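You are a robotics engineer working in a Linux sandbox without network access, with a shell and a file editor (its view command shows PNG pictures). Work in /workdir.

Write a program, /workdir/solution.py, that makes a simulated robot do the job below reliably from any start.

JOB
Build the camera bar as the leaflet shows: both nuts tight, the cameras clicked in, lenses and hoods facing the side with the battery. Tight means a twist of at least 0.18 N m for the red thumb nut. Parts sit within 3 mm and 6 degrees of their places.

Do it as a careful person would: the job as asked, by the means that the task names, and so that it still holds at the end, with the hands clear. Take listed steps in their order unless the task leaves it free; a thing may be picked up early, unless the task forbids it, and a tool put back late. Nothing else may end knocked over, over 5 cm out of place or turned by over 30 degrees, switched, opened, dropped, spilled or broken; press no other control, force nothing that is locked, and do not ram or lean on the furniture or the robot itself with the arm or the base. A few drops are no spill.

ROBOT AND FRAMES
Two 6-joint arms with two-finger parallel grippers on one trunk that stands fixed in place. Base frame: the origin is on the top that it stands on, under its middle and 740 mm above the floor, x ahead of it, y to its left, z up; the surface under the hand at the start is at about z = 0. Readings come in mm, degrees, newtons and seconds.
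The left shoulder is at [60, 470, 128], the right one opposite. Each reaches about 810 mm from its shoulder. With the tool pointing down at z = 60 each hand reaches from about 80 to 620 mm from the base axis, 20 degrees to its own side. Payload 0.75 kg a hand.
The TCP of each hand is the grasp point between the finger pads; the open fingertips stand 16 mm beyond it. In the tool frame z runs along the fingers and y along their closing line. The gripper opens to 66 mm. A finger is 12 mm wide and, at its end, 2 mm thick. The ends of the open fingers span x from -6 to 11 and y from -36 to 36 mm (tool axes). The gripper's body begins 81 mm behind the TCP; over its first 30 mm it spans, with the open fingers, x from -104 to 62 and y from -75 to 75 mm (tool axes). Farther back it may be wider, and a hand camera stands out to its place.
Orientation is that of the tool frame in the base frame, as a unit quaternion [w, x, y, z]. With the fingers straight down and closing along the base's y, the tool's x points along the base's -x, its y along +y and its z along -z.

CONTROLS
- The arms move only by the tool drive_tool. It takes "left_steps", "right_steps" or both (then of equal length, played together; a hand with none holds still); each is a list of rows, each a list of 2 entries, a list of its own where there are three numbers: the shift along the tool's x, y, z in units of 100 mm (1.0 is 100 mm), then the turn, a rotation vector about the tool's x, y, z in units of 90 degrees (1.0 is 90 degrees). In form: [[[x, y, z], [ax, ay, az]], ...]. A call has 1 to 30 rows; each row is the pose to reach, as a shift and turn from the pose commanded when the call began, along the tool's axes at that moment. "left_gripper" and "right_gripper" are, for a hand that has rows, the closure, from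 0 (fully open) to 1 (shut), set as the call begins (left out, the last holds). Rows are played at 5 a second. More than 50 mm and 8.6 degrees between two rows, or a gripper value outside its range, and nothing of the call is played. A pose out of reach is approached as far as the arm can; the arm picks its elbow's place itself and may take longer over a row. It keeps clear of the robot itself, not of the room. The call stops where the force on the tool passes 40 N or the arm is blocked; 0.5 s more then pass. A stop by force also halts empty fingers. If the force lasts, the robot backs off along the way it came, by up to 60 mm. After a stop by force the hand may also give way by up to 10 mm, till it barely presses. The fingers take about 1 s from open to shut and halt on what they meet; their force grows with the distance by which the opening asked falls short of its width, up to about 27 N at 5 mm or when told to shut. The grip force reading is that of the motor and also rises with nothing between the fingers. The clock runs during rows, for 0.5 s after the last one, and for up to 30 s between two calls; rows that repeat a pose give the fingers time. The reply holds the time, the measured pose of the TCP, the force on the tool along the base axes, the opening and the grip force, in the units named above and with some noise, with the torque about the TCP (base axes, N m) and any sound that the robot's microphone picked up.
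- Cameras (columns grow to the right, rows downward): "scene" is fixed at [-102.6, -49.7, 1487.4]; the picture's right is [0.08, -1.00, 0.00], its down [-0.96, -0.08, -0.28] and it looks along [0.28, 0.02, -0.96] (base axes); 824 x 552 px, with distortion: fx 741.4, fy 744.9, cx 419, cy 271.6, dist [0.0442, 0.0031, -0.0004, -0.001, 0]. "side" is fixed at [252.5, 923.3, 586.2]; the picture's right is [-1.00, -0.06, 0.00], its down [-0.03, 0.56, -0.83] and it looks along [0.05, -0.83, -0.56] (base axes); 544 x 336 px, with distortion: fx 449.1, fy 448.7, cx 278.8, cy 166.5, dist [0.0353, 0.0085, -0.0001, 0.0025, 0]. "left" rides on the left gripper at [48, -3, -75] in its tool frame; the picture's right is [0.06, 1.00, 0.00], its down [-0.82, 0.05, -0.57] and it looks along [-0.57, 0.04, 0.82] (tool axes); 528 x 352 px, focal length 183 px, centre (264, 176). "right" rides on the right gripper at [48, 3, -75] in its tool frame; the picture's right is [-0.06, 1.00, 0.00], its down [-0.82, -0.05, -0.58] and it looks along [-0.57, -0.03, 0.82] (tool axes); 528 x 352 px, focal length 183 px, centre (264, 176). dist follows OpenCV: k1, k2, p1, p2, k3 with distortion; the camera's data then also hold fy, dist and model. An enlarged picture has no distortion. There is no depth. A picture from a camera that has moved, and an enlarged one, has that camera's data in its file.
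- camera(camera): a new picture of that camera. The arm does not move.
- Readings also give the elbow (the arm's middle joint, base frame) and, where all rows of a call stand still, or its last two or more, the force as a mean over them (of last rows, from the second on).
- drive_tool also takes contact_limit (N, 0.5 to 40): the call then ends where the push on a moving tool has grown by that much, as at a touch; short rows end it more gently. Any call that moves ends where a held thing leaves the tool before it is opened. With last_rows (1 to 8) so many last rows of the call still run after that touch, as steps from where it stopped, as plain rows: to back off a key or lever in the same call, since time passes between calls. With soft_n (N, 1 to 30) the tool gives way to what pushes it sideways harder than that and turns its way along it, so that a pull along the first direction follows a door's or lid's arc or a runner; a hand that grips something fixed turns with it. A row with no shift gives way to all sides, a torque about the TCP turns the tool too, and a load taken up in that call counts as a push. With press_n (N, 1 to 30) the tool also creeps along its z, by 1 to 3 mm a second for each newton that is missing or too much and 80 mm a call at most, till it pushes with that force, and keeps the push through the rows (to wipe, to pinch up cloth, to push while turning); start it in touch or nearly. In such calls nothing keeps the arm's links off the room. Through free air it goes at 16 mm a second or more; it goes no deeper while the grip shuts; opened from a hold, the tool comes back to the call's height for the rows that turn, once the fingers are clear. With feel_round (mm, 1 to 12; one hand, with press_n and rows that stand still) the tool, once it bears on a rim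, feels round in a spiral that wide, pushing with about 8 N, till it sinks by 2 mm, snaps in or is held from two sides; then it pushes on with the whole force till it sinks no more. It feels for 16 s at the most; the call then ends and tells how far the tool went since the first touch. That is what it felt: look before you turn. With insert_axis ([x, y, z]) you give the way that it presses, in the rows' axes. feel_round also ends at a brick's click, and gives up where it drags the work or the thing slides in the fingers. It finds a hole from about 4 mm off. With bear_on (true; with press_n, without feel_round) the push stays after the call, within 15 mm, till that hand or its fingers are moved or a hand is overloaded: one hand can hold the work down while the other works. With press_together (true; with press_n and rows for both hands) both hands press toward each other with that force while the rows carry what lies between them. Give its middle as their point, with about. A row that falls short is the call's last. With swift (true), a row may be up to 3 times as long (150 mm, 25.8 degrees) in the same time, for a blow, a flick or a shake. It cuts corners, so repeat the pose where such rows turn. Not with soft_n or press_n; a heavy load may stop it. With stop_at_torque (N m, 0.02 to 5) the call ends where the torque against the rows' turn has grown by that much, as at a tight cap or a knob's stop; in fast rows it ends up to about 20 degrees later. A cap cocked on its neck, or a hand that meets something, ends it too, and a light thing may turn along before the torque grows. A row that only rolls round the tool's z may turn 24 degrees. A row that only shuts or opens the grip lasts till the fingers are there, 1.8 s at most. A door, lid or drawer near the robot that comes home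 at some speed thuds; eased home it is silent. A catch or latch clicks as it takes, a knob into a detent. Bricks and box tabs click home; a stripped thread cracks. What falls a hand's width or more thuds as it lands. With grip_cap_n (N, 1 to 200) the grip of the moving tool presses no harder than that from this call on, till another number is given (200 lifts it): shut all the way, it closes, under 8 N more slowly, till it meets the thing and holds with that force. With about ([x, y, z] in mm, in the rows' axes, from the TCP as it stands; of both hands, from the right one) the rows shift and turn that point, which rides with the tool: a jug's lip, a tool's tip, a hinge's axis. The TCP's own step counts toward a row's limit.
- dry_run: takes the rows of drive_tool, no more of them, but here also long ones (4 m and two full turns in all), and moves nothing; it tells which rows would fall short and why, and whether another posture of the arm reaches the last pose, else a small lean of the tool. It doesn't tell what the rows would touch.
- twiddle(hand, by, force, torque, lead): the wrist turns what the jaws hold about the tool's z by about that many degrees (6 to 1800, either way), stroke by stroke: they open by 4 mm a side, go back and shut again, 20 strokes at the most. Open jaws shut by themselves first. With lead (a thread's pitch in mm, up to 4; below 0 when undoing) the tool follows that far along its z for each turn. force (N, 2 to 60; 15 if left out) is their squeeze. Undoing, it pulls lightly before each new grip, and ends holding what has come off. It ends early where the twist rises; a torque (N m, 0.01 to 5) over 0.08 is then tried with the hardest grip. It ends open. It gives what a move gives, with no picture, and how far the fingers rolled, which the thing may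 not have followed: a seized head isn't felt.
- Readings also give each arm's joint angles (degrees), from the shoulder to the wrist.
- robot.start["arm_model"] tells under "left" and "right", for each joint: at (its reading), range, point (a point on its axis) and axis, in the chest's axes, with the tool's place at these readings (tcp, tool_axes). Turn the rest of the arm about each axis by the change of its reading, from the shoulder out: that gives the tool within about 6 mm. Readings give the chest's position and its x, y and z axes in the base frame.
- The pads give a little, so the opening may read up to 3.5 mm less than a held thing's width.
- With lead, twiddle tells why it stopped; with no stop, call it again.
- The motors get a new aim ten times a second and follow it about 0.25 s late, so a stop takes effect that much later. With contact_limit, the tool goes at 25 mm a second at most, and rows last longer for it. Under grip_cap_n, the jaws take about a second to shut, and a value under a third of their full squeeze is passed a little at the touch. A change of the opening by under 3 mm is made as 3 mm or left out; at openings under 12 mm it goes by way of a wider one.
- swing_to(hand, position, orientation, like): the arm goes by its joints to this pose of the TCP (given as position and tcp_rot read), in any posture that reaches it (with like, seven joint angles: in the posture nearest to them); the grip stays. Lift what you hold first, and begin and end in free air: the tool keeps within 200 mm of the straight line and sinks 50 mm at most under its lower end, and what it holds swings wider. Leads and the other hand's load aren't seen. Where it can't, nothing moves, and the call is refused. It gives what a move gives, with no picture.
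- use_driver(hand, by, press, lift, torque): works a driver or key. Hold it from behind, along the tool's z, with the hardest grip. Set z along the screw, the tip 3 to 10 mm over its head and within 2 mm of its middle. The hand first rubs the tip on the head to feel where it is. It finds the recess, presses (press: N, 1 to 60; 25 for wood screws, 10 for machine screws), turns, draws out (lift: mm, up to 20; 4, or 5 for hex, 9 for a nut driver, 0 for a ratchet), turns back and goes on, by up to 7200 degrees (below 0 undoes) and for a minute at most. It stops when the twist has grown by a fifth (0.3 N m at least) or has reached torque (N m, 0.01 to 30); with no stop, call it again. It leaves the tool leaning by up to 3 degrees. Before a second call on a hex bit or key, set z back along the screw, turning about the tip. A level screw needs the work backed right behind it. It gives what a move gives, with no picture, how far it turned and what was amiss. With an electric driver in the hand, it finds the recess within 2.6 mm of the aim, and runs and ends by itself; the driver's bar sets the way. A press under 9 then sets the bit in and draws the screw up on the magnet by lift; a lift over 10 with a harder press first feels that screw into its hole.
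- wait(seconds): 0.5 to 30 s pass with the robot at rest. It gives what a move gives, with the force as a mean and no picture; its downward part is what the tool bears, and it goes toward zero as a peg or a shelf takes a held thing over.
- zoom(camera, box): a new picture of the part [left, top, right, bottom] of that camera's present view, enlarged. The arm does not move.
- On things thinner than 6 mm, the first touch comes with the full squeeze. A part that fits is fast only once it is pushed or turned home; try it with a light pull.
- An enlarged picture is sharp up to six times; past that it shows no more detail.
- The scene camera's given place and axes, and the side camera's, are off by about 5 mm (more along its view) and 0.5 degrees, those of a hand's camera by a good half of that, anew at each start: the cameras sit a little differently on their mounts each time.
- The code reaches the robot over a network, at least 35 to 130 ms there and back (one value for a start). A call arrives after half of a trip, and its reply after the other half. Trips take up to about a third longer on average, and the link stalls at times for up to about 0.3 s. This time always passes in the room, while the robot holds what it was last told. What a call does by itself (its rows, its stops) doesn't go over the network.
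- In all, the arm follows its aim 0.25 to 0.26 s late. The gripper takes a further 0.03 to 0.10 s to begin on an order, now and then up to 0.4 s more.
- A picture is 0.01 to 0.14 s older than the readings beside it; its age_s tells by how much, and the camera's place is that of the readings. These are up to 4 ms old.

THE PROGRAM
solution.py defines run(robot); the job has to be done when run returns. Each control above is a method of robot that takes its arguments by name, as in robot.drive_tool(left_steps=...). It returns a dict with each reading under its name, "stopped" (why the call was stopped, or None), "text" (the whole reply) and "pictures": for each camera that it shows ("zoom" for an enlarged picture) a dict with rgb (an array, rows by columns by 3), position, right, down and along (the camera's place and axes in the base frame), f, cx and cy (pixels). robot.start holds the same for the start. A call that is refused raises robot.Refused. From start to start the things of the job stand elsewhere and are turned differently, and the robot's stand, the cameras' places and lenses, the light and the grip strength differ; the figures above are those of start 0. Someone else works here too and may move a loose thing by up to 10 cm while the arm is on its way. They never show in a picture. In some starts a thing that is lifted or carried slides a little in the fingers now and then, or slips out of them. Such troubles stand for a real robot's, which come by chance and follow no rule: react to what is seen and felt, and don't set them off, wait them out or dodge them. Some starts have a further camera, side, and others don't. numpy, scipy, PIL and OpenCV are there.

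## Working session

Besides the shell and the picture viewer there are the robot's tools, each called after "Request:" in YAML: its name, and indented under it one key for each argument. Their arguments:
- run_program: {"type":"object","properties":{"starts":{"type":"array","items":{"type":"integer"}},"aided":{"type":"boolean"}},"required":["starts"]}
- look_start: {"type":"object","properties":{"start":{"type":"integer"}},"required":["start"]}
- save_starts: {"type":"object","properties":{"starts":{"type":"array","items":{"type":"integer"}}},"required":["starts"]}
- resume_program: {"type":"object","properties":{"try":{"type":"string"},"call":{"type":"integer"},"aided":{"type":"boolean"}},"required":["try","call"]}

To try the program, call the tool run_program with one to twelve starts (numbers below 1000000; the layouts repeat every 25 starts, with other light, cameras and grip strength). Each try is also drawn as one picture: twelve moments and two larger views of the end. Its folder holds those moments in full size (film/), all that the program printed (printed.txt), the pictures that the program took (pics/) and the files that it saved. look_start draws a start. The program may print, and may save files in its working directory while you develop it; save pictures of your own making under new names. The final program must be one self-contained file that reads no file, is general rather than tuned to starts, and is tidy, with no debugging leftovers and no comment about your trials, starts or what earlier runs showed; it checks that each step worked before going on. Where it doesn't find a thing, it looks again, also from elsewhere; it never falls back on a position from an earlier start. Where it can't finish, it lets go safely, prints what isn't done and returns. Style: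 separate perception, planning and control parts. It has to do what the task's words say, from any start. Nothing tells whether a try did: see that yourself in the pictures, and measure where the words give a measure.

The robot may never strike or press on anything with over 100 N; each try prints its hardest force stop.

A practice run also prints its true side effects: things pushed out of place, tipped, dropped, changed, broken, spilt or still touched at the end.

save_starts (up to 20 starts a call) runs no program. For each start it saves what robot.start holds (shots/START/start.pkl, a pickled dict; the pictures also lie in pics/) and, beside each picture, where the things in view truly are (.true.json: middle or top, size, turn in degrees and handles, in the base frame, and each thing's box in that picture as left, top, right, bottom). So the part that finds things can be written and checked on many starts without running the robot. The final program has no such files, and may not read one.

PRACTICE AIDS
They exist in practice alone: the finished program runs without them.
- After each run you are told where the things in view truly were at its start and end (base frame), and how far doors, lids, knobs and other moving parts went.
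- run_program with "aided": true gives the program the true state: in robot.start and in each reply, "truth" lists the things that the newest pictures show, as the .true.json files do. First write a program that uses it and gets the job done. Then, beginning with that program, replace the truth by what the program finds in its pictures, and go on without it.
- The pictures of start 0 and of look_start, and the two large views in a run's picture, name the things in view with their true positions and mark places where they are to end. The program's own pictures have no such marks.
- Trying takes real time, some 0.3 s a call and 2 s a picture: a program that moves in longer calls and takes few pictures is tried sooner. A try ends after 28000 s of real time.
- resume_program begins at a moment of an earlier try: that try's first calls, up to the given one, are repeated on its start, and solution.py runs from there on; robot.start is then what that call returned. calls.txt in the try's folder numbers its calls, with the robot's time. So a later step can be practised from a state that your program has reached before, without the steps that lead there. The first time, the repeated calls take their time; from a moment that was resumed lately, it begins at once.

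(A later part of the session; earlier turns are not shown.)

```bash
cd /workdir; cat src/e_survey.py
```

```text
# ======================================================================================
# PERCEPTION: finding things anywhere on the table
# ======================================================================================

def joined(tiles):
    """One picture from enlarged pictures of a camera that has not moved."""
    focal = tiles[0]["f"]
    corners = np.array([(np.array([(0, 0), tile["rgb"].shape[1::-1]]) - (tile["cx"], tile["cy"])) * focal / tile["f"]
                        for tile in tiles])
    low = corners[:, 0].min(axis=0)
    size = tuple(np.ceil(corners[:, 1].max(axis=0) - low).astype(int))
    total = np.zeros(size[::-1] + (4,), np.float32)
    for tile, corner in zip(tiles, corners[:, 0]):
        scale = focal / tile["f"]
        ramp = np.minimum.outer(*(np.minimum(np.arange(n), np.arange(n)[::-1]) for n in tile["rgb"].shape[:2]))
        layers = (np.dstack([tile["rgb"], np.ones(ramp.shape)]) * ramp[..., None]).astype(np.float32)
        total += cv2.warpAffine(layers, np.column_stack([np.eye(2) * scale, corner - low + (scale - 1) / 2]), size)
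    return dict(tiles[0], rgb=total[..., :3] / np.maximum(total[..., 3:], 1e-6), cx=-low[0], cy=-low[1])


def table_grid(step, z=0.0):
    """Points all over the table's top, or over it."""
    x, y = np.meshgrid(np.arange(-30, 730, step), np.arange(-660, 660, step), indexing="ij")
    return np.dstack([x, y, np.full(x.shape, z)])


class Plan:
    """What a view shows on one level, as if seen from straight above."""

    def __init__(self, view, step, z):
        self.points = table_grid(step, z)
        self.pixels, depth = view.project(self.points)
        self.known = view.inside(self.pixels) & (depth > 0)
        self.image = view.sample(self.pixels, cv2.GaussianBlur(view.image, (0, 0), 0.3 * step))


class Survey:
    """Finds things in one view by their outlines and colours; the wooden top tells what is grey in its light.

    With effort 0 it expects them to lie as usual, with 1 in any way and also on the foot, with 2 askew as well.
    level_at tells what a thing would lie on at a point, and doubt_at what to take off a kind's mark there.
    """

    WOOD, DAYLIGHT = np.array([0.15, -0.44, 0.0]), np.array([-0.6, 0.8])
    ABOVE = View({"rgb": np.zeros((400, 400, 3)), "f": 1e4, "cx": 200, "cy": 200,
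                  "right": X, "down": -Y, "along": -Z, "position": (0, 0, 1e4)})

    def __init__(self, view, level_at, doubt_at, effort=0):
        self.view, self.level_at, self.doubt_at, self.effort = copy.copy(view), level_at, doubt_at, effort
        self.plain, self.free, self.taken, self.marks = view, view.unblocked(2).astype(np.float32), [], {}
        plan = Plan(view, 10.0, 0.0)
        top = tints(plan.image[plan.known])
        top = top[top[:, 2] > 3.0]
        if len(top) < 50:
            raise Mishap("the table is not in view")
        self.grey = np.median(top[top[:, 1] < np.percentile(top[:, 1], 35)], axis=0) - self.WOOD

    def take(self, kind, pose):
        """Leaves what this thing covers out of further searches."""
        if any(other is kind and at is pose for other, at in self.taken):
            return
        self.taken.append((kind, pose))
        if kind is not TRAY:
            self.view.blockers = self.view.blockers + [(kind.shape, pose)]
        if kind is not TRAY and not (kind is FOOT and self.effort):
            self.free[self.view.silhouette(kind.shape, pose, 2)] = 0

    def likeness(self, image, kind):
        """How well each pixel has a kind's hue, and its lightness."""
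        red, blue, spread, _ = COLOURS[kind.colour]
        tint = tints(image) - self.grey
        off = tint[..., :2] - (red, blue)
        if red == 0:
            off -= np.clip(off @ self.DAYLIGHT, 0, 0.2)[..., None] * self.DAYLIGHT
        hue = np.exp(-0.5 * (off ** 2).sum(axis=-1) / spread ** 2)
        return hue.astype(np.float32), tint[..., 2].astype(np.float32)

    def candidates(self, kind, rest, count):
        """The poses at which the top of a kind that lies in some way suits the view best."""
        lying = kind.rests[rest]
        size = np.abs(lying[:3, :3]) @ kind.size
        outline = Contour(self.ABOVE, kind.shape, lying, spacing=np.clip(size[:2].max() / 10, 4, 14))
        points = apply(lying, outline.points)
        step, height = 2.0 if size.max() < 150 else 3.5, np.median(points[:, 2])
        plan = Plan(self.view, step, height + 2)
        layers = np.pad(EdgeMap(plan.image, 1).layers[:, 1:-1, 1:-1], ((0, 0), (70, 70), (70, 70)))
        hue, light = self.likeness(plan.image, kind)
        colour = 0.8 * hue + np.float32({"white": 0.25, "metal": 0.25, "dark": -0.1}.get(kind.colour, 0)) * light
        rows, columns = hue.shape
        offsets = np.indices((2 * int(np.hypot(*size[:2]) / 2 / step) + 9,) * 2).transpose(1, 2, 0)
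        offsets = (offsets - offsets.mean()) * step
        best, best_yaw = np.full(hue.shape, -1.0), np.zeros(hue.shape)
        period = 360 if kind is FOOT else 90 if abs(size[0] - size[1]) < 1 else 180
        for yaw in np.arange(0, period, np.clip(600 / size[:2].max(), 3, 15)):
            spin = turn(2, yaw)[:2, :2]
            normals = (outline.normal * (1, -1)) @ spin.T
            directions = np.round(np.arctan2(normals[:, 0], normals[:, 1]) * 8 / np.pi).astype(int) % 8
            total = np.zeros(hue.shape, np.float32)
            for (row, column), layer, weight in zip((points[:, :2] @ spin.T / step).round().astype(int) + 70,
                                                    directions, outline.weight / outline.weight.sum()):
                total += np.float32(weight) * layers[layer, row:row + rows, column:column + columns]
            outside = (np.abs(offsets @ spin) - size[:2] / 2).max(axis=-1)
            within, ring = outside < -1, (outside > 1) & (outside < 4 * step)
            kernel = (within / within.sum() - ring / ring.sum()).astype(np.float32)
            total += cv2.filter2D(colour, -1, kernel)
            best_yaw[total > best] = yaw
            best = np.maximum(best, total)
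        best = np.where(plan.known, (best + 0.3 * cv2.blur(hue, (9, 9))) * self.view.sample(plan.pixels, self.free), 0)
        found = []
        while len(found) < count and best.max() > 0.35:
            row, column = np.unravel_index(best.argmax(), best.shape)
            level = self.level_at(plan.points[row, column]) if kind in PARTS else 0.0
            x, y, _ = self.view.on_level(plan.pixels[row, column], level + height)
            found.append(kind.resting(rest, x, y, level, best_yaw[row, column]))
            cv2.circle(best, (int(column), int(row)), int(0.6 * size[:2].min() / step) + 5, 0.0, -1)
        return found

    def examine(self, kind, pose):
        """A mark for a kind near a pose (None if that place is hidden), and the pose that earns it."""
        scale = np.linalg.norm(kind.size)
        view = self.view.around(apply(pose, kind.middle), 0.6 * scale + 30, 0.45 + scale / 400)
        if self.effort < 2:
            fit = Fit([view], kind.shape, pose, doubt_of(6, 6, 0.2, 0.05, 0.05, 6), reaches=(7, 4, 2.5))
        else:
            fit = Fit.anywhere(view, kind.shape, shift(z=5) @ pose, doubt_of(7, 7, 4, 12, 12, 10), count=4)
        free = self.view.sample(self.view.project(view.on_level(np.indices(view.size).T, 0.0))[0], self.free) > 0.9
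        body = colour_bearer(kind, pose)
        whole = view.silhouette(body, fit.pose, -1)
        ring = view.silhouette(body, fit.pose, 9) & ~view.silhouette(body, fit.pose, 2) & free
        if (whole & free).sum() <= 0.4 * whole.sum() or not ring.any():
            return None, pose
        hue, light = self.likeness(view.image, kind)
        stands_out = np.median(light[whole & free]) - np.median(light[ring]) - COLOURS[kind.colour][3]
        hue, hue_around = hue[whole & free].mean(), hue[ring].mean()
        mark = fit.score * min(hue / 0.45, 1) * np.clip(1 + 1.5 * stands_out, 0, 1) + 0.3 * (hue - hue_around)
        return mark + {NUT: 0.2, TRAY: 0.2, UPRIGHT: 0.12 if self.effort else 0.18}.get(kind, 0.0), fit.pose

    def marked(self, kind, count, rests):
        """Marks and poses for a kind that lies in one of these ways, the best first."""
        marked = []
        for rest in rests:
            for pose in self.candidates(kind, rest, count + 5):
                middle = apply(pose, kind.middle)
                turned = shift(*middle) @ turn(2, 180) @ shift(*-middle) @ pose
                marked += [self.examine(kind, guess) for guess in ([pose, turned] if kind in (FOOT, HOOD) else [pose])]
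        marked = [(mark - self.doubt_at(kind, apply(pose, kind.middle)), pose)
                  for mark, pose in marked if mark is not None]
        return sorted(marked, key=lambda entry: -entry[0])

    def has_room(self, kind, pose):
        """Whether a thing could be there without being inside one that is known, or inside the leaflet's sheet."""
        rivals = [other.boxes.at(at) for other, at in self.taken if other in (PARTS if kind in PARTS else (FOOT, TRAY))]
        rivals += [other.boxes[:1].grown(-9).at(at) for other, at in self.taken if other is LEAFLET]
        return all(kind.boxes.at(pose).clearance(boxes) > (-3 if self.effort < 2 else -6) for boxes in rivals)

    def find(self, wanted, least):
        """(kind, pose) pairs for up to so many things of each wanted kind that earn a least mark, best first."""
        found = []
        for bar, kind in itertools.product((0.92, least), wanted):
            missing = wanted[kind] - sum(other is kind for other, _ in found)
            if missing > 0 and kind not in self.marks:
                self.marks[kind] = self.marked(kind, missing, list(kind.rests)[:None if self.effort else kind.usual])
            for mark, pose in self.marks.get(kind, ()):
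                if mark > bar and missing > 0 and self.has_room(kind, pose):
                    found.append((kind, pose))
                    log("  found", kind.name, round(mark, 2), apply(pose, kind.middle), pose[2, :3].round(1))  # DEV
                    self.take(kind, pose)
                    missing -= 1
        return found

    def right_edge(self):
        """How far to the right the wooden top reaches at least, up to the wall; zero if the view does not tell."""
        plan = Plan(self.view, 4.0, 0.0)
        seen = plan.known & (self.view.sample(plan.pixels, self.free) > 0.9)
        wood = seen & (np.linalg.norm((tints(plan.image) - self.grey - self.WOOD)[..., :2], axis=-1) < 0.17)
        first = wood.argmax(axis=1)
        edges = -plan.points[0, first, 1]
        edges = edges[wood.any(axis=1) & seen[np.arange(len(first)), np.maximum(first - 3, 0)] & (edges > 550)]
        return np.percentile(edges, 25) if len(edges) > 25 else 0.0

    def leaflet(self):
        """The pose of the leaflet, which leans back and faces the robot from the far side of the table."""
        view = self.view.around(np.array([560.0, 0, 100]), 520, 2.8)
        fit = Fit.anywhere(view, LEAFLET.shape, shift(500), doubt_of(50, 70, 4, 0.3, 0.5, 2), count=8)
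        log("  leaflet", fit.score, fit.pose[:3, 3])  # DEV
        if fit.score < 0.55:
            raise Mishap("the leaflet is not to be seen")
        self.take(LEAFLET, fit.pose)
        return fit.pose
```

```bash
cd /workdir; cat src/m_scout.py
```

```text
# ======================================================================================
# CONTROL: looking, to keep the world up to date
# ======================================================================================

class Scout:
    """Moves the cameras about, and enters what they show in the world and in the calibration."""

    STANDING = doubt_of(2.0, 2.0, 0.8, 0.3, 0.3, 1.0)
    SLIDING = doubt_of(0.5, 0.5, 0.1, 0.15, 0.15, 0.4)

    def __init__(self, world, calibration, eyes, mover):
        self.world, self.calibration, self.eyes, self.mover = world, calibration, eyes, mover
        self.arms = mover.arms

    def calibrate(self):
        """Lets all cameras see the foot, and begins again if it has been moved meanwhile."""
        for _ in range(4):
            self.world.clear()
            self.search([FOOT])
            if not self.world.of(FOOT):
                raise Mishap("the foot is not to be found")
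            foot = self.world.foot
            view = self.eyes.close("scene", apply(foot.pose, FOOT.shape.points), 30)
            before = Fit([view], FOOT.shape, foot.pose, doubt_of(5, 5, 10, 0.7, 0.7, 2))
            self.calibration.begin(foot.pose)
            self.calibration.add(view, before.pose, before.information)
            seen = [self.sight_foot(arm) for arm in self.arms.values()]
            self.clear_view()
            later = self.eyes.close("scene", apply(foot.pose, FOOT.shape.points), 30)
            later.pose = view.pose
            after = Fit([later], FOOT.shape, before.pose, doubt_of(5, 5, 0.02, 0.01, 0.01, 2))
            log("calibration", seen, before.score, after.score, gap_between(before.pose, after.pose), self.calibration.values)  # DEV
            if all(seen) and after.score > 0.8 * before.score and is_near(before.pose, after.pose, 1.5, 0.7):
                self.world.clear()
                self.world.add(FOOT, self.calibration.foot())
                self.mover.margins = dict.fromkeys(HANDS, 0.0)
                return
        raise Failure("the cameras could not be calibrated on the foot")

    def sight_foot(self, arm, count=9):
        """Looks at the foot from postures that differ as much as they can; tells whether enough of them saw it."""
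        self.mover.park(self.mover.other(arm))
        groups = [vantages(self.mover.router(arm), arm.mount, self.world.foot.middle, distances, 20, 65)
                  for distances in ((240, 360), (360, 600))]
        choices, far = np.vstack(groups), np.repeat([0, 1], [len(group) for group in groups])
        novelty, good = np.full(len(choices), 90.0), 0
        for _ in range(2 * count):
            index = self.mover.go_near(arm, choices, -60 * novelty + 1e4 * far * (good < 2))
            if index is None:
                break
            apart = np.linalg.norm((choices - choices[index]) * (1, 1.5, 1.5, 0.6, 1, 0.3), axis=1)
            novelty = np.minimum(novelty, apart)
            wide, foot = self.eyes.wide(arm.hand), self.calibration.foot()
            doubt = self.calibration.foot_doubt(wide)
            rough = Fit.anywhere(wide, FOOT.shape, foot, doubt, count=12)
            close = self.eyes.close(arm.hand, apply(rough.pose, FOOT.shape.points))
            fit = Fit([close], FOOT.shape, foot, doubt, start=rough.pose)
            log("  foot", rough.score, fit.score, fit.seen, twist_between(foot, fit.pose))  # DEV
            keep_picture(close, [(FOOT.shape, fit.pose)], "cal")  # DEV
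            if fit.score > 0.55 and fit.seen > 50:
                self.calibration.add(close, fit.pose, fit.information)
                good += 1
                if good == count:
                    break
        return good >= count - 3

    def clear_view(self):
        for arm in self.arms.values():
            self.mover.park(arm)

    def search(self, kinds):
        """Looks for the things of these kinds that the world lacks, from one place after another till it has them.

        Things that have been lost may lie anyhow; the more views fail to show them, the less clear they need be.
        """
        self.clear_view()
        scene, lost, surveys = self.eyes.table(), self.world.surveyed, []
        if lost:
            self.review(scene)
        elif self.take_from(self.survey(scene, 0), kinds, 0.76):
            return
        for count, view in enumerate(itertools.chain([scene], self.hand_views())):
            surveys.append(self.survey(view, 2 if lost else 1))
            least = max(0.84 - 0.03 * count, 0.62) if lost else 0.76
            if any(self.take_from(survey, kinds, least) for survey in surveys):
                return
        self.world.doubted.clear()

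    def survey(self, view, effort):
        return Survey(view, self.world.level_at, self.world.doubt_at, effort)

    def review(self, view):
        """Follows the build in the scene camera's view, and forgets the things that have left their places."""
        world, survey = self.world, self.survey(view, 0)
        shape, around = world.shape_of(world.built), view.around(world.foot.middle, 330, 1.4)
        for spread in (3, 15, 50):
            fit = Fit.anywhere(around, shape, world.foot.levelled, doubt_of(spread, spread, 1, 0.2, 0.2, spread / 4))
            log("  review build", fit.score, twist_between(world.foot.pose, fit.pose))  # DEV
            if fit.score > 0.5:
                world.move(world.built, fit.pose)
                break
        for step in world.exposed:
            if self.is_gone(survey, step.thing):
                world.reopen(step)
        for step in world.steps:  # DEV
            if step.kind in (CRADLE, HOOD) and not step.thing and all(c.thing for c in step.carriers):  # DEV
                log("  absent?", self.is_gone(survey, Thing(step.kind, world.place_of(step), None)))  # DEV
        for thing in world.built:
            survey.take(thing.kind, thing.pose)
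        for thing in set(world.loose(*PARTS)) - {arm.thing for arm in self.arms.values()}:
            mark = survey.examine(thing.kind, thing.levelled)[0]
            log("  review", thing.kind.name, mark)  # DEV
            if mark is not None and mark < 0.5:
                world.lose(thing)

    def is_gone(self, survey, thing):
        """Whether a survey shows neither the colour nor the edges of a part that was built in."""
        mark, others = survey.examine(thing.kind, thing.pose)[0], self.world.shapes_near(thing.middle, thing)
        fit = Fit([survey.plain.around(thing.middle, 70, 0.6)], thing.kind.shape, thing.pose, self.STANDING, others)
        log("  review built", thing.kind.name, mark, fit.score)  # DEV
        return mark is not None and mark < 0.6 and fit.score < 0.55

    def hand_views(self):
        """Views from the hands all over the table, beginning near where things were missed."""
        points = list(itertools.product((330, 130, 520), (-480, -300, -100, 100, 300, 480)))
        misses = [place[:2] for kind, place in self.world.missed.items() if self.world.lacking([kind])]
        for x, y in sorted(points, key=lambda point: min((np.hypot(*(point - place)) for place in misses), default=0)):
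            arm = self.arms["left" if y > 0 else "right"]
            self.mover.park(self.mover.other(arm))
            choices = vantages(self.mover.router(arm), arm.mount, np.array([x, y, 0.0]), (330, 420), 25)
            if self.mover.go_near(arm, choices, 2000 * arm.kinematics.forward(choices)[:, 2, 2]) is not None:
                yield self.eyes.wide(arm.hand)

    def take_from(self, survey, kinds, least):
        """Enters the missing things that earn a least mark in a survey; tells whether all are known now."""
        world = self.world
        for thing in world.things:
            survey.take(thing.kind, thing.pose)
        if survey.view.camera == "scene" and not world.of(LEAFLET):
            world.side = max(world.side, survey.right_edge())
            world.add(LEAFLET, survey.leaflet())
        for group in ([FOOT, TRAY], PARTS):
            for kind, pose in survey.find(world.lacking(kind for kind in group if kind in kinds), least):
                thing = world.add(kind, pose)
                thing.familiar = not survey.effort
                beside = [other.kind for other in world.near(pose[:3, 3], 0)]
                if kind is UPRIGHT and pose[2, 2] > 0.99 and HOLDER not in beside:
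                    world.add(HOLDER, pose)
                if survey.effort < 2:
                    thing.vote(votes_in(survey.plain, kind, pose) * {CAMERA: 1.0, HOOD: 0.5}.get(kind, 0.0))
        world.surveyed = world.surveyed or kinds != [FOOT]
        return not world.lacking(kind for kind in kinds if kind is not TRAY)

    def go_over(self, thing):
        """Takes an empty hand to where it has a close view of a thing; tells the arm, if one got there."""
        for arm in self.mover.nearest_first(thing.middle):
            self.mover.park(self.mover.other(arm))
            choices = vantages(self.mover.router(arm), arm.mount, thing.middle, (170, 250), 15, 45)
            hidden = is_hidden(thing.middle, arm.kinematics.forward(choices) @ arm.mount, self.world.obstacles(thing))
            if not arm.thing and self.mover.go_near(arm, choices, 1e4 * hidden) is not None:
                return arm
        return None

    def visit(self, thing):
        """Finds afresh how a loose thing lies; tells whether a hand got there."""
        arm, thing.familiar = self.go_over(thing), False
        if arm:
            self.inspect(arm, thing)
        return bool(arm)

    def inspect(self, arm, thing):
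        """Finds a loose thing, and those round it, from where the hand stands."""
        kind, guess, wide = thing.kind, thing.levelled, self.eyes.wide(arm.hand)
        others = self.world.shapes_near(thing.middle, thing, *self.world.of(TRAY))
        close = self.eyes.close(arm.hand, apply(guess, kind.shape.points), 18 if thing.familiar else 35)
        views = [wide.around(thing.middle, np.linalg.norm(kind.size) + 30, 0.6), close]
        lie, level = Lie(views, kind, guess, thing.level is not None, others), self.world.level_under(thing)
        log("  inspect", kind.name, lie.fit.score, lie.fit.seen, twist_between(guess, lie.fit.pose))  # DEV
        if lie.fit.score < 0.65 or not thing.familiar:
            lie.reconsider(level)
        keep_picture(close, [(kind.shape, lie.fit.pose)], "see")  # DEV
        if not lie.convinces(thing.familiar) or self.world.overlaps(thing, lie.fit.pose):
            self.world.forget(thing)
            raise Mishap(f"the {kind.name} is not where it was")
        for holder in self.world.of(HOLDER) if kind is UPRIGHT and lie.fit.pose[2, 2] > 0.99 else ():
            if np.linalg.norm(holder.pose[:3, 3] - thing.pose[:3, 3]) < 20:
                holder.pose = lie.fit.pose
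        thing.found_at(lie.fit.pose, level if lie.flat else None)
        thing.vote(votes_in(close, kind, thing.pose, others) * (0.4 if kind is HOOD else 1.0))
        for other in set(self.world.near(thing.middle, 70)) & set(self.world.loose(TRAY, *PARTS)) - {thing}:
            around = self.world.shapes_near(other.middle, other)
            fit = Fit([wide], other.kind.shape, other.levelled, Lie.FLAT / 2, around)
            log("   neighbour", other.kind.name, fit.score, fit.seen, twist_between(other.pose, fit.pose))  # DEV
            if fit.score > 0.55 and fit.seen > 8:
                other.pose = fit.pose

    def find_held(self, arm, views):
        """Finds how the held thing sits in the hand; tells whether it has slid far."""
        thing, tool = arm.thing, views[0].tool
        guess, others = tool @ inverse(arm.grasp.pose), self.world.shapes_near(thing.middle, thing)
        fit = fit_pinched(views, thing.kind, guess, tool @ shift(*PINCH), others)
        log("  held", fit.score, fit.seen, twist_between(inverse(tool) @ guess, inverse(tool) @ fit.pose))  # DEV
        if not shows(views[-1], thing.kind, fit):
            keep_picture(views[-1], [(thing.kind.shape, fit.pose)], "lost")  # DEV
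            raise Mishap(f"the {thing.kind.name} is not where the hand should have it")
        thing.pose = fit.pose
        arm.grasp = Grasp(inverse(thing.pose) @ tool, arm.grasp.width)
        return not is_near(guess, fit.pose, 12, 14)

    def check_held(self, arm):
        """Looks at the held thing; tells the turn by which it has been taken for one of its lookalikes."""
        thing = arm.thing
        thing.pose = arm.pose @ inverse(arm.grasp.pose)
        views = [self.eyes.wide(arm.hand), self.eyes.close(arm.hand, apply(thing.pose, thing.kind.shape.points))]
        self.find_held(arm, views)
        keep_picture(views[-1], [(thing.kind.shape, thing.pose)], "held")  # DEV
        return self.vote_held(arm, views[-1], thing.pose)

    @staticmethod
    def vote_held(arm, view, pose):
        alike = arm.thing.vote(votes_in(view, arm.thing.kind, pose))
        arm.grasp.pose = inverse(alike) @ arm.grasp.pose
        return alike

    def show(self, arm):
        """Holds a thing up to the scene camera, a few times if need be, to see which way round it is."""
        thing = arm.thing
        for _ in range(3):
            choices = showings(self.mover.router(arm), thing, arm.grasp, self.eyes.outlook("scene"))
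            heights, strides = arm.kinematics.forward(choices)[:, 2, 3], Router.stride(choices, arm.joints)
            if self.mover.go_near(arm, choices, 2.0 * heights - 2.0 * np.minimum(strides, 200)) is None:
                break
            view = self.eyes.close("scene", apply(thing.pose, thing.kind.shape.points), 30)
            view.blockers = [(finger_shape(arm.opening), arm.pose)]
            views = [view.around(thing.middle, 80, 0.7), view]
            fit = Fit.closely(views, thing.kind.shape, thing.pose, doubt_of(5, 5, 4, 1, 1, 1))
            log("  shown", fit.score, twist_between(thing.pose, fit.pose))  # DEV
            keep_picture(view, [(thing.kind.shape, fit.pose)], "show")  # DEV
            self.vote_held(arm, view, fit.pose)
            if len(thing.options) == 1:
                break

    def find_build(self, views):
        """Finds the build, and then its bar and its foot apart, as the uprights have some play between them."""
        world = self.world
        others = world.shapes_near(world.foot.middle, *world.built, *world.of(TRAY, LEAFLET), within=280)
        fit = Fit.closely(views, world.shape_of(world.built), world.foot.levelled, self.STANDING, others)
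        log("  build", fit.score, fit.seen, twist_between(world.foot.pose, fit.pose))  # DEV
        if fit.score < 0.45:
            keep_picture(views[0], [(world.shape_of(world.built), fit.pose)], "lost")  # DEV
            raise Mishap("the foot is not where it was")
        world.move(world.built, fit.pose)
        bar = [thing for thing in world.built if thing.kind in (RAIL, NUT, CRADLE, CAMERA, HOOD)]
        if bar:
            self.refine(views, bar, world.of(UPRIGHT))
            self.refine(views, [thing for thing in world.built if thing.kind in (FOOT, RECORDER, BATTERY)])

    def refine(self, views, things, riders=()):
        """Follows things that may have slid a little together, and takes others along with them."""
        others = self.world.shapes_near(things[0].middle, *things, within=230)
        fit = Fit(views, self.world.shape_of(things), things[0].pose, self.SLIDING, others, (4, 3, 2))
        log("  refine", things[0].kind.name, len(things), fit.score, fit.seen, twist_between(things[0].pose, fit.pose))  # DEV
        if fit.score > 0.5:
            self.world.move([*things, *riders], fit.pose)

    def find_stud(self, views, upright):
        """Follows an upright's stud, which has play in the rail's hole."""
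        nuts = [(nut.kind.shape, nut.pose) for nut in self.world.of(NUT)]
        fit = Fit.closely(views, stud_shape(112), upright.pose, doubt_of(1.2, 1.2, 0.1, 0.05, 0.05, 0.05), nuts)
        log("  stud", fit.score, fit.seen, twist_between(upright.pose, fit.pose))  # DEV
        if fit.score > 0.45:
            upright.pose = fit.pose

    def site_views(self, arm, step):
        """A wide view, and close ones of where a step's part meets what carries it."""
        place, (a, b, _) = self.world.place_of(step), step.kind.size / 2
        if step.kind is RAIL:
            points = [[(x, 0, 0), (x, 0, 45)] for x in STUD_X]
        else:
            points = [list(itertools.product((-a, a), (-b, b), (0, step.depth + 30)))]
        return [self.eyes.wide(arm.hand)] + [self.eyes.close(arm.hand, apply(place, group)) for group in points]

    def take_aim(self, arm, step):
        """Finds the held part and what will carry it in the same pictures; tells the tool's pose that brings it in."""
        thing, views = arm.thing, self.site_views(arm, step)
        if self.find_held(arm, views):
            raise Mishap(f"the {thing.kind.name} has slid in the hand")
        self.find_build(views)
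        for carrier in step.carriers:
            if step.kind is NUT:
                self.find_stud(views, carrier.thing)
            else:
                self.refine(views, [carrier.thing])
        keep_picture(views[-1], [(thing.kind.shape, thing.pose), (self.world.shape_of(self.world.built), self.world.foot.pose)], "aim")  # DEV
        return thing.kind.alike(self.world.place_of(step) @ step.entry, thing.pose) @ arm.grasp.pose

    def find_at_place(self, arm, step, thing):
        """Finds how a part sits that has been let go at its place; tells whether it is there."""
        views = self.site_views(arm, step)
        self.find_build(views)
        place = thing.kind.alike(self.world.place_of(step), thing.pose)
        others = self.world.shapes_near(thing.middle, thing)
        fits = [Fit.closely(views, thing.kind.shape, guess, doubt_of(1.5, 1.5, 3.0, 2.0, 2.0, 2.0), others)
                for guess in (place, nudged(place, twist_between(place, thing.pose) * 0.6))]
        fit = max(fits, key=lambda fit: fit.score)
        log("  seat", fit.score, fit.seen, twist_between(np.eye(4), inverse(place) @ fit.pose))  # DEV
        keep_picture(views[-1], [(thing.kind.shape, fit.pose), (self.world.shape_of(self.world.built), self.world.foot.pose)], "seat")  # DEV
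        if not shows(views[-1], thing.kind, fit):
            return False
        thing.pose, thing.level = fit.pose, None
        return True
```

```bash
cd /workdir; cat src/n_skills.py
```

```text
# ======================================================================================
# CONTROL: taking, carrying and fitting parts
# ======================================================================================

class Handler:
    """Brings a part into a hand in such a way that it can be built in.

    intent is the hand and pose last made for, and fumbles counts the mishaps since the last part was taken.
    """

    def __init__(self, world, mover, scout):
        self.world, self.mover, self.scout, self.arms = world, mover, scout, mover.arms
        self.intent, self.fumbles = None, 0

    def holder(self, thing):
        return next((arm for arm in self.arms.values() if arm.thing is thing), None)

    def plan(self, step, thing, near=None):
        """The next carry of a thing, with no more daring than it takes, or None."""
        arm, parked, transfer = self.holder(thing), self.mover.parked_bodies(), None
        for daring in range(2 if arm else 3):
            planner = GraspPlanner(self.world, thing, step, parked, arm and (arm.hand, arm.grasp), daring)
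            transfer = min(filter(None, (transfer, planner.plan(near))), key=lambda plan: plan.cost, default=None)
            if transfer and transfer.cost < 13:
                break
        log("  plan", thing.kind.name, thing.middle, describe(transfer))  # DEV
        if arm and not transfer:
            self.unload(arm)
            raise Mishap(f"the {thing.kind.name} could not be used as it was held")
        return transfer

    def clear_way(self, step):
        """Sets aside the parts of later steps that a hand still holds, or that would be hemmed in by then."""
        later = [thing for thing in self.world.loose(*PARTS) if thing.kind is not step.kind]
        parked = self.mover.parked_bodies()
        for thing in sorted(later, key=lambda thing: not self.holder(thing)):
            vetted, thing.vetted, own = thing.vetted, True, self.world.last_step(thing.kind)
            if self.holder(thing) or not vetted and GraspPlanner(self.world, thing, own, parked).hemmed_in():
                self.set_aside(thing)

    def set_aside(self, thing):
        """Moves a part of a later step to a free spot, if that can be done; tells whether it has."""
        step = self.world.last_step(thing.kind)
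        transfer = self.plan(step, thing)
        if transfer and transfer.start is not None:
            transfer = self.approach(step, thing, transfer)
            if self.pick(self.arms[transfer.hand], thing, transfer):
                transfer = self.plan(step, thing)
        if transfer:
            self.set_down(self.arms[transfer.hand], transfer.end)
        return bool(transfer)

    def shove(self, thing):
        """Slides a thing that no hand can take to where there is more room, if that can be done; tells if it has."""
        parked, obstacles = self.mover.parked_bodies(), self.world.obstacles(thing)
        slides = slides_of(thing, Boxes.join(obstacles, *(arm.kinematics.base() for arm in self.arms.values())))
        for slide, arm in itertools.product(slides, self.mover.nearest_first(thing.middle)):
            router = Router(arm.kinematics, gripper_boxes(0.0), Boxes.join(obstacles, parked[arm.hand]))
            tools = None if arm.thing else shoving(router, thing, slide)
            if tools is not None and self.mover.go(arm, arm.kinematics.solve(tools[0]), 0.0):
                log("  shove", arm.hand, slide, tilt_between(tools[1, :3, 2], -Z))  # DEV
                self.move(arm, tools[1], pace=6)
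                arm.line(tools[2], pace=6, free=False, contact_limit=15)
                thing.pose, thing.familiar = shift(*(arm.pose - tools[2])[:2, 3] + slide[:2]) @ thing.pose, False
                self.draw_back(arm, 45)
                return True
        return False

    def make_room(self, step, things):
        """Moves one thing so that one of these parts may be taken: a neighbour if that can help, or else the part."""
        points = [self.world.place_of(step)[:3, 3]] + [thing.middle for thing in things]
        distances = {other: np.linalg.norm(other.middle - points, axis=1).min()
                     for other in self.world.loose(*PARTS) if other.kind is not step.kind}
        neighbours = [other for other in sorted(distances, key=distances.get) if distances[other] < 150]
        parked = self.mover.parked_bodies()
        stuck = [thing for thing in things if GraspPlanner(self.world, thing, step, parked).hemmed_in()]
        return any(map(self.shove, stuck)) or any(map(self.set_aside, neighbours)) or any(map(self.shove, things))

    def choose(self, step):
        """The part to be built in next, with its first carry: one that is held or has strayed, or else the easiest."""
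        things, place = self.world.loose(step.kind), apply(self.world.place_of(step), step.kind.middle)
        things = ([thing for thing in things if self.holder(thing)]
                  or [thing for thing in things if np.linalg.norm(thing.middle - place) < 35] or things)
        plans = [(thing, self.plan(step, thing)) for thing in things]
        if not any(transfer for _, transfer in plans):
            plans = [(thing, self.plan(step, thing)) for thing in things if self.scout.visit(thing)]
        if not any(transfer for _, transfer in plans):
            self.make_room(step, things)
            raise Mishap(f"no {step.kind.name} can be taken as things lie")
        return min((plan for plan in plans if plan[1]), key=lambda plan: (plan[0].vetted, plan[1].cost))

    def fetch(self, step):
        """Tells the arm that holds a part for the step, and the pose at which it can let the part go."""
        thing, transfer = self.choose(step)
        for _ in range(8):
            slid = transfer.start is None
            if not slid:
                transfer = self.approach(step, thing, transfer)
                slid = self.pick(self.arms[transfer.hand], thing, transfer)
            arm, unsure = self.arms[transfer.hand], len(thing.options) > 1
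            if unsure:
                self.scout.show(arm)
            if unsure or slid:
                transfer = self.plan(step, thing)
            if transfer.last:
                return arm, transfer.end
            self.set_down(arm, transfer.end)
            transfer = self.plan(step, thing)
            if transfer is None:
                break
        raise Mishap(f"the {thing.kind.name} cannot be turned as it is needed")

    def approach(self, step, thing, transfer):
        """Takes the open hand over a thing and plans anew with what its camera shows, till the plan stands."""
        for _ in range(5):
            arm, tool = self.arms[transfer.hand], transfer.start @ transfer.grasp.pose
            self.intent = arm.hand, tool
            self.mover.park(self.mover.other(arm))
            router = self.mover.router(arm, transfer.grasp.opening)
            line = arm.kinematics.solve(np.array([tool @ shift(z=-back) for back in (42, 56, 70, 84)]))
            free = np.cumprod(np.r_[True, ((arm.kinematics.room(line) > 1) & (router.clearance(line) > 6))[1:]])
            if not self.mover.go(arm, line[free.sum() - 1], transfer.grasp.opening):
                raise Mishap(f"there is no way to the {thing.kind.name}")
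            self.scout.inspect(arm, thing)
            transfer = self.plan(step, thing, self.intent)
            if transfer is None:
                break
            if transfer.hand == arm.hand and is_near(tool, transfer.start @ transfer.grasp.pose, 12, 12):
                return transfer
        raise Mishap(f"the {thing.kind.name} cannot be taken as it lies")

    def pick(self, arm, thing, transfer):
        """Takes and lifts a thing; tells whether it sits in the hand in a way that calls for a new plan."""
        grasp, thing.pose = transfer.grasp, thing.kind.alike(thing.pose, transfer.start)
        skew = inverse(thing.pose) @ transfer.start
        self.move(arm, transfer.start @ grasp.pose @ shift(z=-42), pace=20, opening=grasp.opening)
        before = thing.pose
        self.scout.inspect(arm, thing)
        if gap_between(before, thing.pose)[1] > 45:
            raise Mishap(f"the {thing.kind.name} is not as it was")
        tool, tight = thing.pose @ skew @ grasp.pose, grasp.opening - grasp.width < 6
        if tight:
            arm.settle(tool @ shift(z=-30), PINCH + 30 * Z)
        self.move(arm, tool @ shift(z=-30), tool @ shift(z=-1), pace=5 if tight else 14)
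        arm.settle(tool, PINCH, 1.3, 1.0, 2)
        if gap_between(tool, arm.pose)[0] > 7:
            raise Mishap(f"the hand does not get to the {thing.kind.name}")
        width = arm.grip(0.0)
        log("  grip", width, grasp.width, twist_between(tool, arm.pose))  # DEV
        if abs(width - grasp.width) > 4.2:
            raise Mishap(f"the fingers did not shut on the {thing.kind.name}")
        arm.thing, arm.grasp, self.fumbles = thing, Grasp(inverse(thing.pose @ skew) @ arm.pose, grasp.width), 0
        arm.grasp.pose[:3, 3] -= arm.grasp.pose[:3, 1] * (arm.grasp.pose[:3, 1] @ (arm.grasp.pose - grasp.pose)[:3, 3])
        self.move(arm, shift(z=Station.RISE) @ arm.pose, pace=9)
        self.check_grip(arm)
        self.scout.check_held(arm)
        over_end = arm.kinematics.solve(shift(z=Station.RISE) @ transfer.end @ arm.grasp.pose)
        return not is_near(grasp.pose, arm.grasp.pose, 3, 5) or arm.kinematics.room(over_end) < 0

    @staticmethod
    def check_grip(arm):
        if not arm.holds:
            raise Mishap(f"the {arm.thing.kind.name} has slipped out of the hand")

    @staticmethod
    def move(arm, *targets, **options):
        stopped = arm.line(*targets, **options)
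        if stopped:
            raise Mishap(f"the {arm.hand} hand was stopped ({stopped})")

    def carry(self, arm, pose, rise):
        """Takes the held thing to so many mm over a pose."""
        self.intent = arm.hand, pose @ arm.grasp.pose
        if not self.mover.go(arm, arm.kinematics.solve(shift(z=rise) @ pose @ arm.grasp.pose)):
            raise Mishap(f"there is no way for the {arm.thing.kind.name}")
        self.check_grip(arm)

    def set_down(self, arm, pose):
        thing = arm.thing
        self.carry(arm, pose, Station.RISE)
        pose = pose @ self.scout.check_held(arm)
        tool = pose @ arm.grasp.pose
        self.move(arm, shift(z=6) @ tool)
        self.move(arm, shift(z=-1.5) @ tool, pace=5)
        thing.level = apply(pose, thing.kind.middle)[2] - thing.kind.height(pose) / 2
        self.let_go(arm)
        self.draw_back(arm, 42, 56, 70)
        self.scout.inspect(arm, thing)

    def unload(self, arm):
        """Puts down what a hand holds, however it sits there; it has to be found anew."""
        thing = arm.thing
        tool = unloading(self.mover.router(arm), thing.kind.boxes.at(inverse(arm.grasp.pose)), self.world.spots(40))
        if tool is None:
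            raise Mishap(f"there is no room to put the {thing.kind.name} down")
        self.carry(arm, tool @ inverse(arm.grasp.pose), 40)
        arm.line(tool, pace=6, free=False, contact_limit=15)
        self.world.lose(self.let_go(arm))
        self.draw_back(arm, 56)

    @staticmethod
    def let_go(arm):
        """Opens the fingers; tells the thing that they held."""
        thing, grasp, arm.thing, arm.grasp = arm.thing, arm.grasp, None, None
        thing.pose = arm.pose @ inverse(grasp.pose)
        arm.grip(grasp.opening)
        return thing

    def draw_back(self, arm, *distances):
        """Takes the open hand back along its fingers, by the first of some distances at which it is clear."""
        targets = np.array([arm.pose @ shift(z=-distance) for distance in distances])
        joints = arm.kinematics.solve(targets)
        clearances = self.mover.router(arm).clearance(joints, 9.0)
        target = targets[np.where(arm.kinematics.room(joints) > 0, clearances, -99).argmax()]
        for _ in range(3):
            arm.sync()
            self.move(arm, target)
            log("  drawn back", targets.tolist().index(target.tolist()), twist_between(target, arm.pose))  # DEV
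            if gap_between(target, arm.pose)[0] < 9:
                return
            arm.synced = False
        raise Mishap(f"the {arm.hand} hand does not come back")

    def back_off(self, arm):
        """After a mishap, takes a hand clear of what it has met; it keeps what it still holds, and nothing else."""
        arm.synced = False
        if arm.thing:
            arm.grip(0.0)
            if arm.holds:
                arm.thing.pose = arm.pose @ inverse(arm.grasp.pose)
            else:
                self.world.drop(self.let_go(arm))
        elif arm.value("finger_force") > 5:
            arm.grip(arm.opening + 10)
        if arm.pose[2, 3] < 320:
            arm.unstretch()
            ways = [shift(z=36) @ arm.pose, arm.pose @ shift(z=-40)][::1 if arm.thing else -1]
            ways.append(arm.kinematics.forward(arm.joints + (0, -4, 0, 0, 4, 0)))
            joints = arm.kinematics.solve(np.array(ways))
            router = self.mover.router(arm)
            least = min(router.clearance(arm.joints), 3.0) - 1
            good = (arm.kinematics.room(joints) > -2) & (router.clearance(joints) > least)
            if good.any():
                arm.sync()
                arm.line(ways[good.argmax()], pace=9)

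    def recover(self):
        """Takes the hands clear after a mishap; a part is put down after its second one, to be taken anew."""
        if self.intent:
            self.world.shunned.append(self.intent)
        self.fumbles += 1
        for arm in self.arms.values():
            self.back_off(arm)
        for arm in self.arms.values():
            if arm.thing and self.fumbles % 2 == 0:
                self.unload(arm)


class Fitter:
    """Puts a held part in its place, and makes it fast there; hold is the step, arm and grasp of the last part."""

    PITCH, TIGHT, TIGHT_ENOUGH = 1.0, 0.34, 0.27

    def __init__(self, world, scout, handler):
        self.world, self.scout, self.handler, self.mover = world, scout, handler, handler.mover
        self.hold = None, None, None

    def fit(self, arm, step, end):
        thing, clicks, self.hold = arm.thing, arm.link.clicks, (step, arm, arm.grasp)
        self.handler.carry(arm, self.world.gate_of(step) @ end, step.depth + 10)
        checkpoint("over " + step.kind.name, (arm, step))  # DEV
        if step.gate:
            self.pass_gate(arm, step)
        self.insert(arm, step)
        if step.kind is CAMERA and arm.link.clicks == clicks:
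            arm.press(16, 24, 30, 30)
        clicked = step.kind is CAMERA and arm.link.clicks > clicks
        held = arm.pose
        self.handler.let_go(arm)
        if clicked:
            thing.pose, step.thing, step.fast = self.world.place_of(step), thing, True
        self.lay_flat(arm, step.kind, held)
        if step.gate:
            self.handler.draw_back(arm, Station.CLEAR)
            self.handler.move(arm, self.world.gate_of(step) @ arm.pose, pace=6)
        else:
            self.handler.draw_back(arm, Station.CLEAR, 48, 62)
        if not clicked and not self.scout.find_at_place(arm, step, thing):
            self.world.forget(thing)
            raise Mishap(f"the {step.kind.name} is not at its place")
        if not clicked and not self.accept(step, thing):
            self.take_back(step, thing)
            raise Mishap(f"the {step.kind.name} does not sit right")

    def adopt(self, step):
        """Takes a part that has dropped into its place for built in, if a close look bears that out; tells if so."""
        for thing in self.world.loose(step.kind):
            place = step.kind.alike(self.world.place_of(step), thing.pose)
            if is_near(place, thing.pose, 20, 25) and len(thing.options) == 1 and not self.handler.holder(thing):
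                arm = self.scout.go_over(thing)
                found = bool(arm) and self.scout.find_at_place(arm, step, thing)
                if found and not self.accept(step, thing) and self.take_back(step, thing):
                    raise Mishap(f"the {step.kind.name} had dropped askew")
                break
        return step.thing is not None

    def pass_gate(self, arm, step):
        """Lines the hand up in front of the place, and takes it in slowly."""
        for _ in range(2):
            tool = shift(z=step.depth + 8) @ self.scout.take_aim(arm, step)
            arm.settle(self.world.gate_of(step) @ tool, -80 * Z)
        log("  gate", self.mover.router(arm).clearance(arm.kinematics.solve(np.array([tool, shift(z=-20) @ tool]))))  # DEV
        self.handler.move(arm, tool, pace=6)

    def lay_flat(self, arm, kind, held):
        """Nudges a part that was tipped forward in the hand at the pose held, so that it sinks into its pocket."""
        along, back = self.world.foot.pose[:3, :2].T
        if kind is RECORDER:
            self.handler.move(arm, shift(*-7 * back) @ held, held, pace=4, free=False)
        if kind is BATTERY:
            swung = nudged(held @ shift(z=-85), np.r_[0, 0, 0, 7.5 * along]) @ shift(z=85)
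            self.handler.move(arm, swung, pace=4, free=False)
            arm.grip(58.0)

    def accept(self, step, thing):
        """Takes a part that has been found at its place for built in, if it sits as it should; tells if it does."""
        place = thing.kind.alike(self.world.place_of(step), thing.pose)
        off = twist_between(np.eye(4), inverse(place) @ thing.pose)
        aside, above = 2.2 if step.kind is HOOD else 3.5, 8.0 if step.kind is NUT else 4.5
        if np.hypot(*off[:2]) > aside or off[2] > step.proud + above or (np.abs(off[3:]) > 5.5).any():
            return False
        thing.pose = place @ nudged(shift(z=step.proud), np.clip(off * (1, 1, 0, 0, 0, 1), -1.5, 1.5))
        step.thing, step.fast = thing, not step.proud
        return True

    def take_back(self, step, thing):
        """Grips a part as before if it hangs on its pocket's wall, where there is no other grasp; tells if it has."""
        (last, arm, grasp), self.hold = self.hold, (None, None, None)
        entry = thing.kind.alike(self.world.place_of(step) @ step.entry, thing.pose)
        if last is not step or step.kind not in (RECORDER, BATTERY) or not is_near(entry, thing.pose, 14, 22):
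            return False
        tool = shift(*thing.middle - apply(entry, thing.kind.middle)) @ entry @ grasp.pose
        outside = tool @ shift(z=-Station.CLEAR)
        if not self.mover.go(arm, arm.kinematics.solve(self.world.gate_of(step) @ outside), max(grasp.opening, 58.0)):
            return False
        self.handler.move(arm, outside, tool, pace=6)
        arm.thing, arm.grasp = thing, grasp
        arm.grip(0.0)
        return True

    def make_fast(self, step):
        if step.kind is NUT:
            self.tighten(step)
        else:
            self.click_in(step)
        step.thing.pose, step.fast = shift(z=-step.proud) @ step.thing.pose, True

    def lookout(self, arm, step, tool):
        """Where the hand stands to take aim: over the place, or with a nut so far back that the stud shows."""
        over = shift(z=step.depth + 10) @ tool
        back = shift(*-19 * unit(tool[:3, 0] * (1, 1, 0))) @ over
        joints = arm.kinematics.solve(back)
        free = step.kind is NUT and arm.kinematics.room(joints) > 1 and self.mover.router(arm).clearance(joints) > 2
        return back if free else over

    def line_up(self, arm, step):
        """Holds the part in line with its place; tells the tool's pose that seats it."""
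        for _ in range(4):
            tool = self.scout.take_aim(arm, step)
            lookout, point = self.lookout(arm, step, tool), apply(inverse(arm.grasp.pose), (0, 0, 0))
            miss = np.hypot(*(apply(lookout, point) - apply(arm.pose, point))[:2])
            turned = gap_between(tool, arm.pose)[1]
            log("  line up", miss, turned)  # DEV
            if miss < 2.5 and turned < 2:
                break
            self.handler.move(arm, lookout)
        return tool

    def enter(self, arm, step):
        """Lowers the part till it goes in; where it lands on a rim instead, it is lifted and tried a little aside.

        As that may shift what it lands on, it is aimed anew every few tries. Tells the tool's pose that seats it.
        """
        hole = HoleSearch()
        for _ in range(7):
            tool = self.line_up(arm, step)
            point = apply(inverse(arm.grasp.pose), (0, 0, 0))
            for _ in range(3):
                aim, landings = shift(*hole.aim) @ tool, []
                self.handler.move(arm, shift(z=step.depth + 5) @ aim, pace=7)
                arm.settle(shift(z=step.depth + 4.5) @ aim, point)
                for deep in (4, 7):
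                    self.handler.move(arm, shift(z=step.depth - deep) @ aim, pace=4, free=False)
                    landed = apply(arm.pose, point) - apply(tool, point)
                    log("  landed", hole.aim, landed - step.depth * Z, arm.force)  # DEV
                    if landed[2] < step.depth - 3:
                        return shift(*landed[:2]) @ tool
                    landings.append(landed[:2])
                hole.rule_out(landings)
            hole.fade()
            self.handler.move(arm, shift(z=step.depth + 10) @ tool, pace=7)
        raise Mishap(f"the {step.kind.name} does not go in")

    def insert(self, arm, step):
        """Lowers the part into its place, square with the foot; a cradle or hood that binds drops once it is let go."""
        seat = self.enter(arm, step) @ inverse(arm.grasp.pose)
        if step.snug:
            seat = self.world.place_of(step) @ shift(y=-step.snug) @ step.entry
            height = min(step.depth - 4, (arm.pose @ inverse(arm.grasp.pose) - seat)[2, 3] - 1)
            self.handler.move(arm, shift(z=height) @ seat @ arm.grasp.pose, pace=4, free=False)
        if step.kind in (CRADLE, CAMERA, HOOD):
            seat = frame(step.kind.alike(self.world.foot.pose @ step.place, seat)[:3, :3], seat[:3, 3])
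        above = {NUT: 4, BATTERY: 0}.get(step.kind, -4)
        self.handler.move(arm, shift(z=above) @ seat @ arm.grasp.pose, pace=5, free=False)
        if step.kind is not NUT and self.way_left(arm, step) > 4.5:
            arm.press(12)
            if self.way_left(arm, step) > (0.8 * step.depth if step.kind in (CRADLE, HOOD) else 4.5):
                raise Mishap(f"the {step.kind.name} does not go down")

    def way_left(self, arm, step):
        """How far the held part is seen to be above where it is to be let go."""
        miss = twist_between(self.scout.take_aim(arm, step) @ inverse(arm.grasp.pose), arm.thing.pose)
        log("  down", miss, arm.force)  # DEV
        return miss[2] - step.proud

    def click_in(self, step):
        """Presses a camera home with the tips of the shut fingers."""
        camera = step.thing
        holds = [shift(z=CAMERA.size[2]) @ turn(2, yaw) @ turn(1, 180 + lean) @ shift(z=-16)
                 for lean in (0, 10, 20, 30, 38, 45, 52) for yaw in range(0, 360, 30)]
        tools = camera.pose @ np.array(holds)
        for arm in self.mover.nearest_first(camera.middle):
            router = Router(arm.kinematics, gripper_boxes(0.0), self.world.obstacles(camera))
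            joints = arm.kinematics.solve(np.array([shift(z=40) @ tools, shift(z=-5) @ tools]))
            good = np.flatnonzero(((arm.kinematics.room(joints) > 4) & (router.clearance(joints) > 4)).all(axis=0))
            if len(good) and self.mover.go(arm, joints[0, good[0]], 40.0):
                self.scout.find_build(self.scout.site_views(arm, step))
                clicks, tool = arm.link.clicks, camera.pose @ holds[good[0]]
                self.handler.move(arm, shift(z=15) @ tool, opening=0.0)
                self.handler.move(arm, tool, pace=5, free=False)
                arm.press(16, 24, 30, 30)
                self.handler.draw_back(arm, 30)
                if arm.link.clicks > clicks:
                    return
        raise Mishap("the camera does not click in")

    def plan_stroke(self, step, opening):
        """The arm that is to turn a nut, and the joint angles along its stroke."""
        place, plans = shift(*step.thing.pose[:2, 3], self.world.place_of(step)[2, 3]), []
        for arm in self.mover.nearest_first(place[:3, 3]):
            obstacles = Boxes.join(self.world.obstacles(step.thing), self.mover.parked_bodies()[arm.hand])
            plans.append((arm, nut_stroke(Router(arm.kinematics, gripper_boxes(opening), obstacles), place)))
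        return max(plans, key=lambda plan: min(len(plan[1]), 24))

    def tighten(self, step):
        """Runs a nut down its stud, stroke by stroke, and pulls it tight; a leaning hand runs it with a lighter grip.

        A twist that comes long before the nut can be down is only taken for a bind, unless it comes again and again.
        """
        opening = 36.0
        arm, stroke = self.plan_stroke(step, opening)
        log("  stroke", arm.hand, len(stroke), stroke[0] if len(stroke) else None)  # DEV
        if len(stroke) < 4 or not self.mover.go(
                arm, arm.kinematics.solve(arm.kinematics.forward(stroke[0]) @ shift(z=-30)), opening):
            raise Mishap("there is no way to the nut")
        before = self.world.place_of(step)
        self.scout.find_build(self.scout.site_views(arm, step))
        tools = shift(*(self.world.place_of(step) - before)[:3, 3]) @ arm.kinematics.forward(stroke)
        stroke, force = arm.kinematics.solve(tools), 200.0 if tilt_between(tools[0, :3, 2], -Z) < 5 else 13.0
        square = int(np.abs(stroke[:-3, 5] + 10).argmin())
        self.handler.move(arm, tools[0], pace=7)
        for _ in range(500 // len(stroke)):
            self.grip_nut(arm, stroke[0], force)
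            snug = arm.follow([stroke[1:] - stroke[0] + arm.joints], 48.0, free=False, stop_at_torque=0.12)
            log("  turned", arm.value("width"), twist_between(tools[0] @ shift(*PINCH), arm.pose @ shift(*PINCH)), snug)  # DEV
            step.turns += (arm.joints[5] - stroke[0, 5]) / 360 + 0.3 * bool(snug)
            self.wind_back(arm, stroke[square if snug else 0, 5], opening)
            if snug:
                self.grip_nut(arm, stroke[square])
                if self.pull_tight(arm) and step.turns > 0.8 * step.proud / self.PITCH:
                    arm.grip(opening)
                    self.handler.move(arm, arm.pose @ shift(z=-30))
                    return
                self.wind_back(arm, stroke[0, 5], opening)
        raise Mishap("the nut does not get tight")

    @staticmethod
    def grip_nut(arm, joints, force=200.0):
        arm.settle(arm.kinematics.forward(joints), PINCH, 1.0, 1.8, 3)
        arm.rest()
        if abs(arm.grip(0.0, force) - 24.5) > 4:
            raise Mishap("the fingers did not shut on the nut")

    @staticmethod
    def wind_back(arm, roll, opening):
        """Opens the fingers and rolls them back to an angle of the last joint."""
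        arm.grip(opening)
        arm.sync()
        if arm.follow([np.r_[arm.joints[:5], roll]], 60.0):
            raise Mishap("the hand met something beside the nut")

    def pull_tight(self, arm):
        """Rolls the hand on in small steps, till the twist is ample or the fingers slip; tells if it was enough."""
        twists = [0.0]
        while len(twists) < 17 and np.mean(twists[-2:]) < self.TIGHT:
            arm.play([arm.aim @ turn(2, 3)] * 3)
            twists.append(-arm.pose[:3, 2] @ arm.value("ft_torque"))
        log("  twists", np.array(twists))  # DEV
        return np.mean(twists[-2:]) > self.TIGHT or np.convolve(twists, np.ones(3) / 3).max() > self.TIGHT_ENOUGH
```

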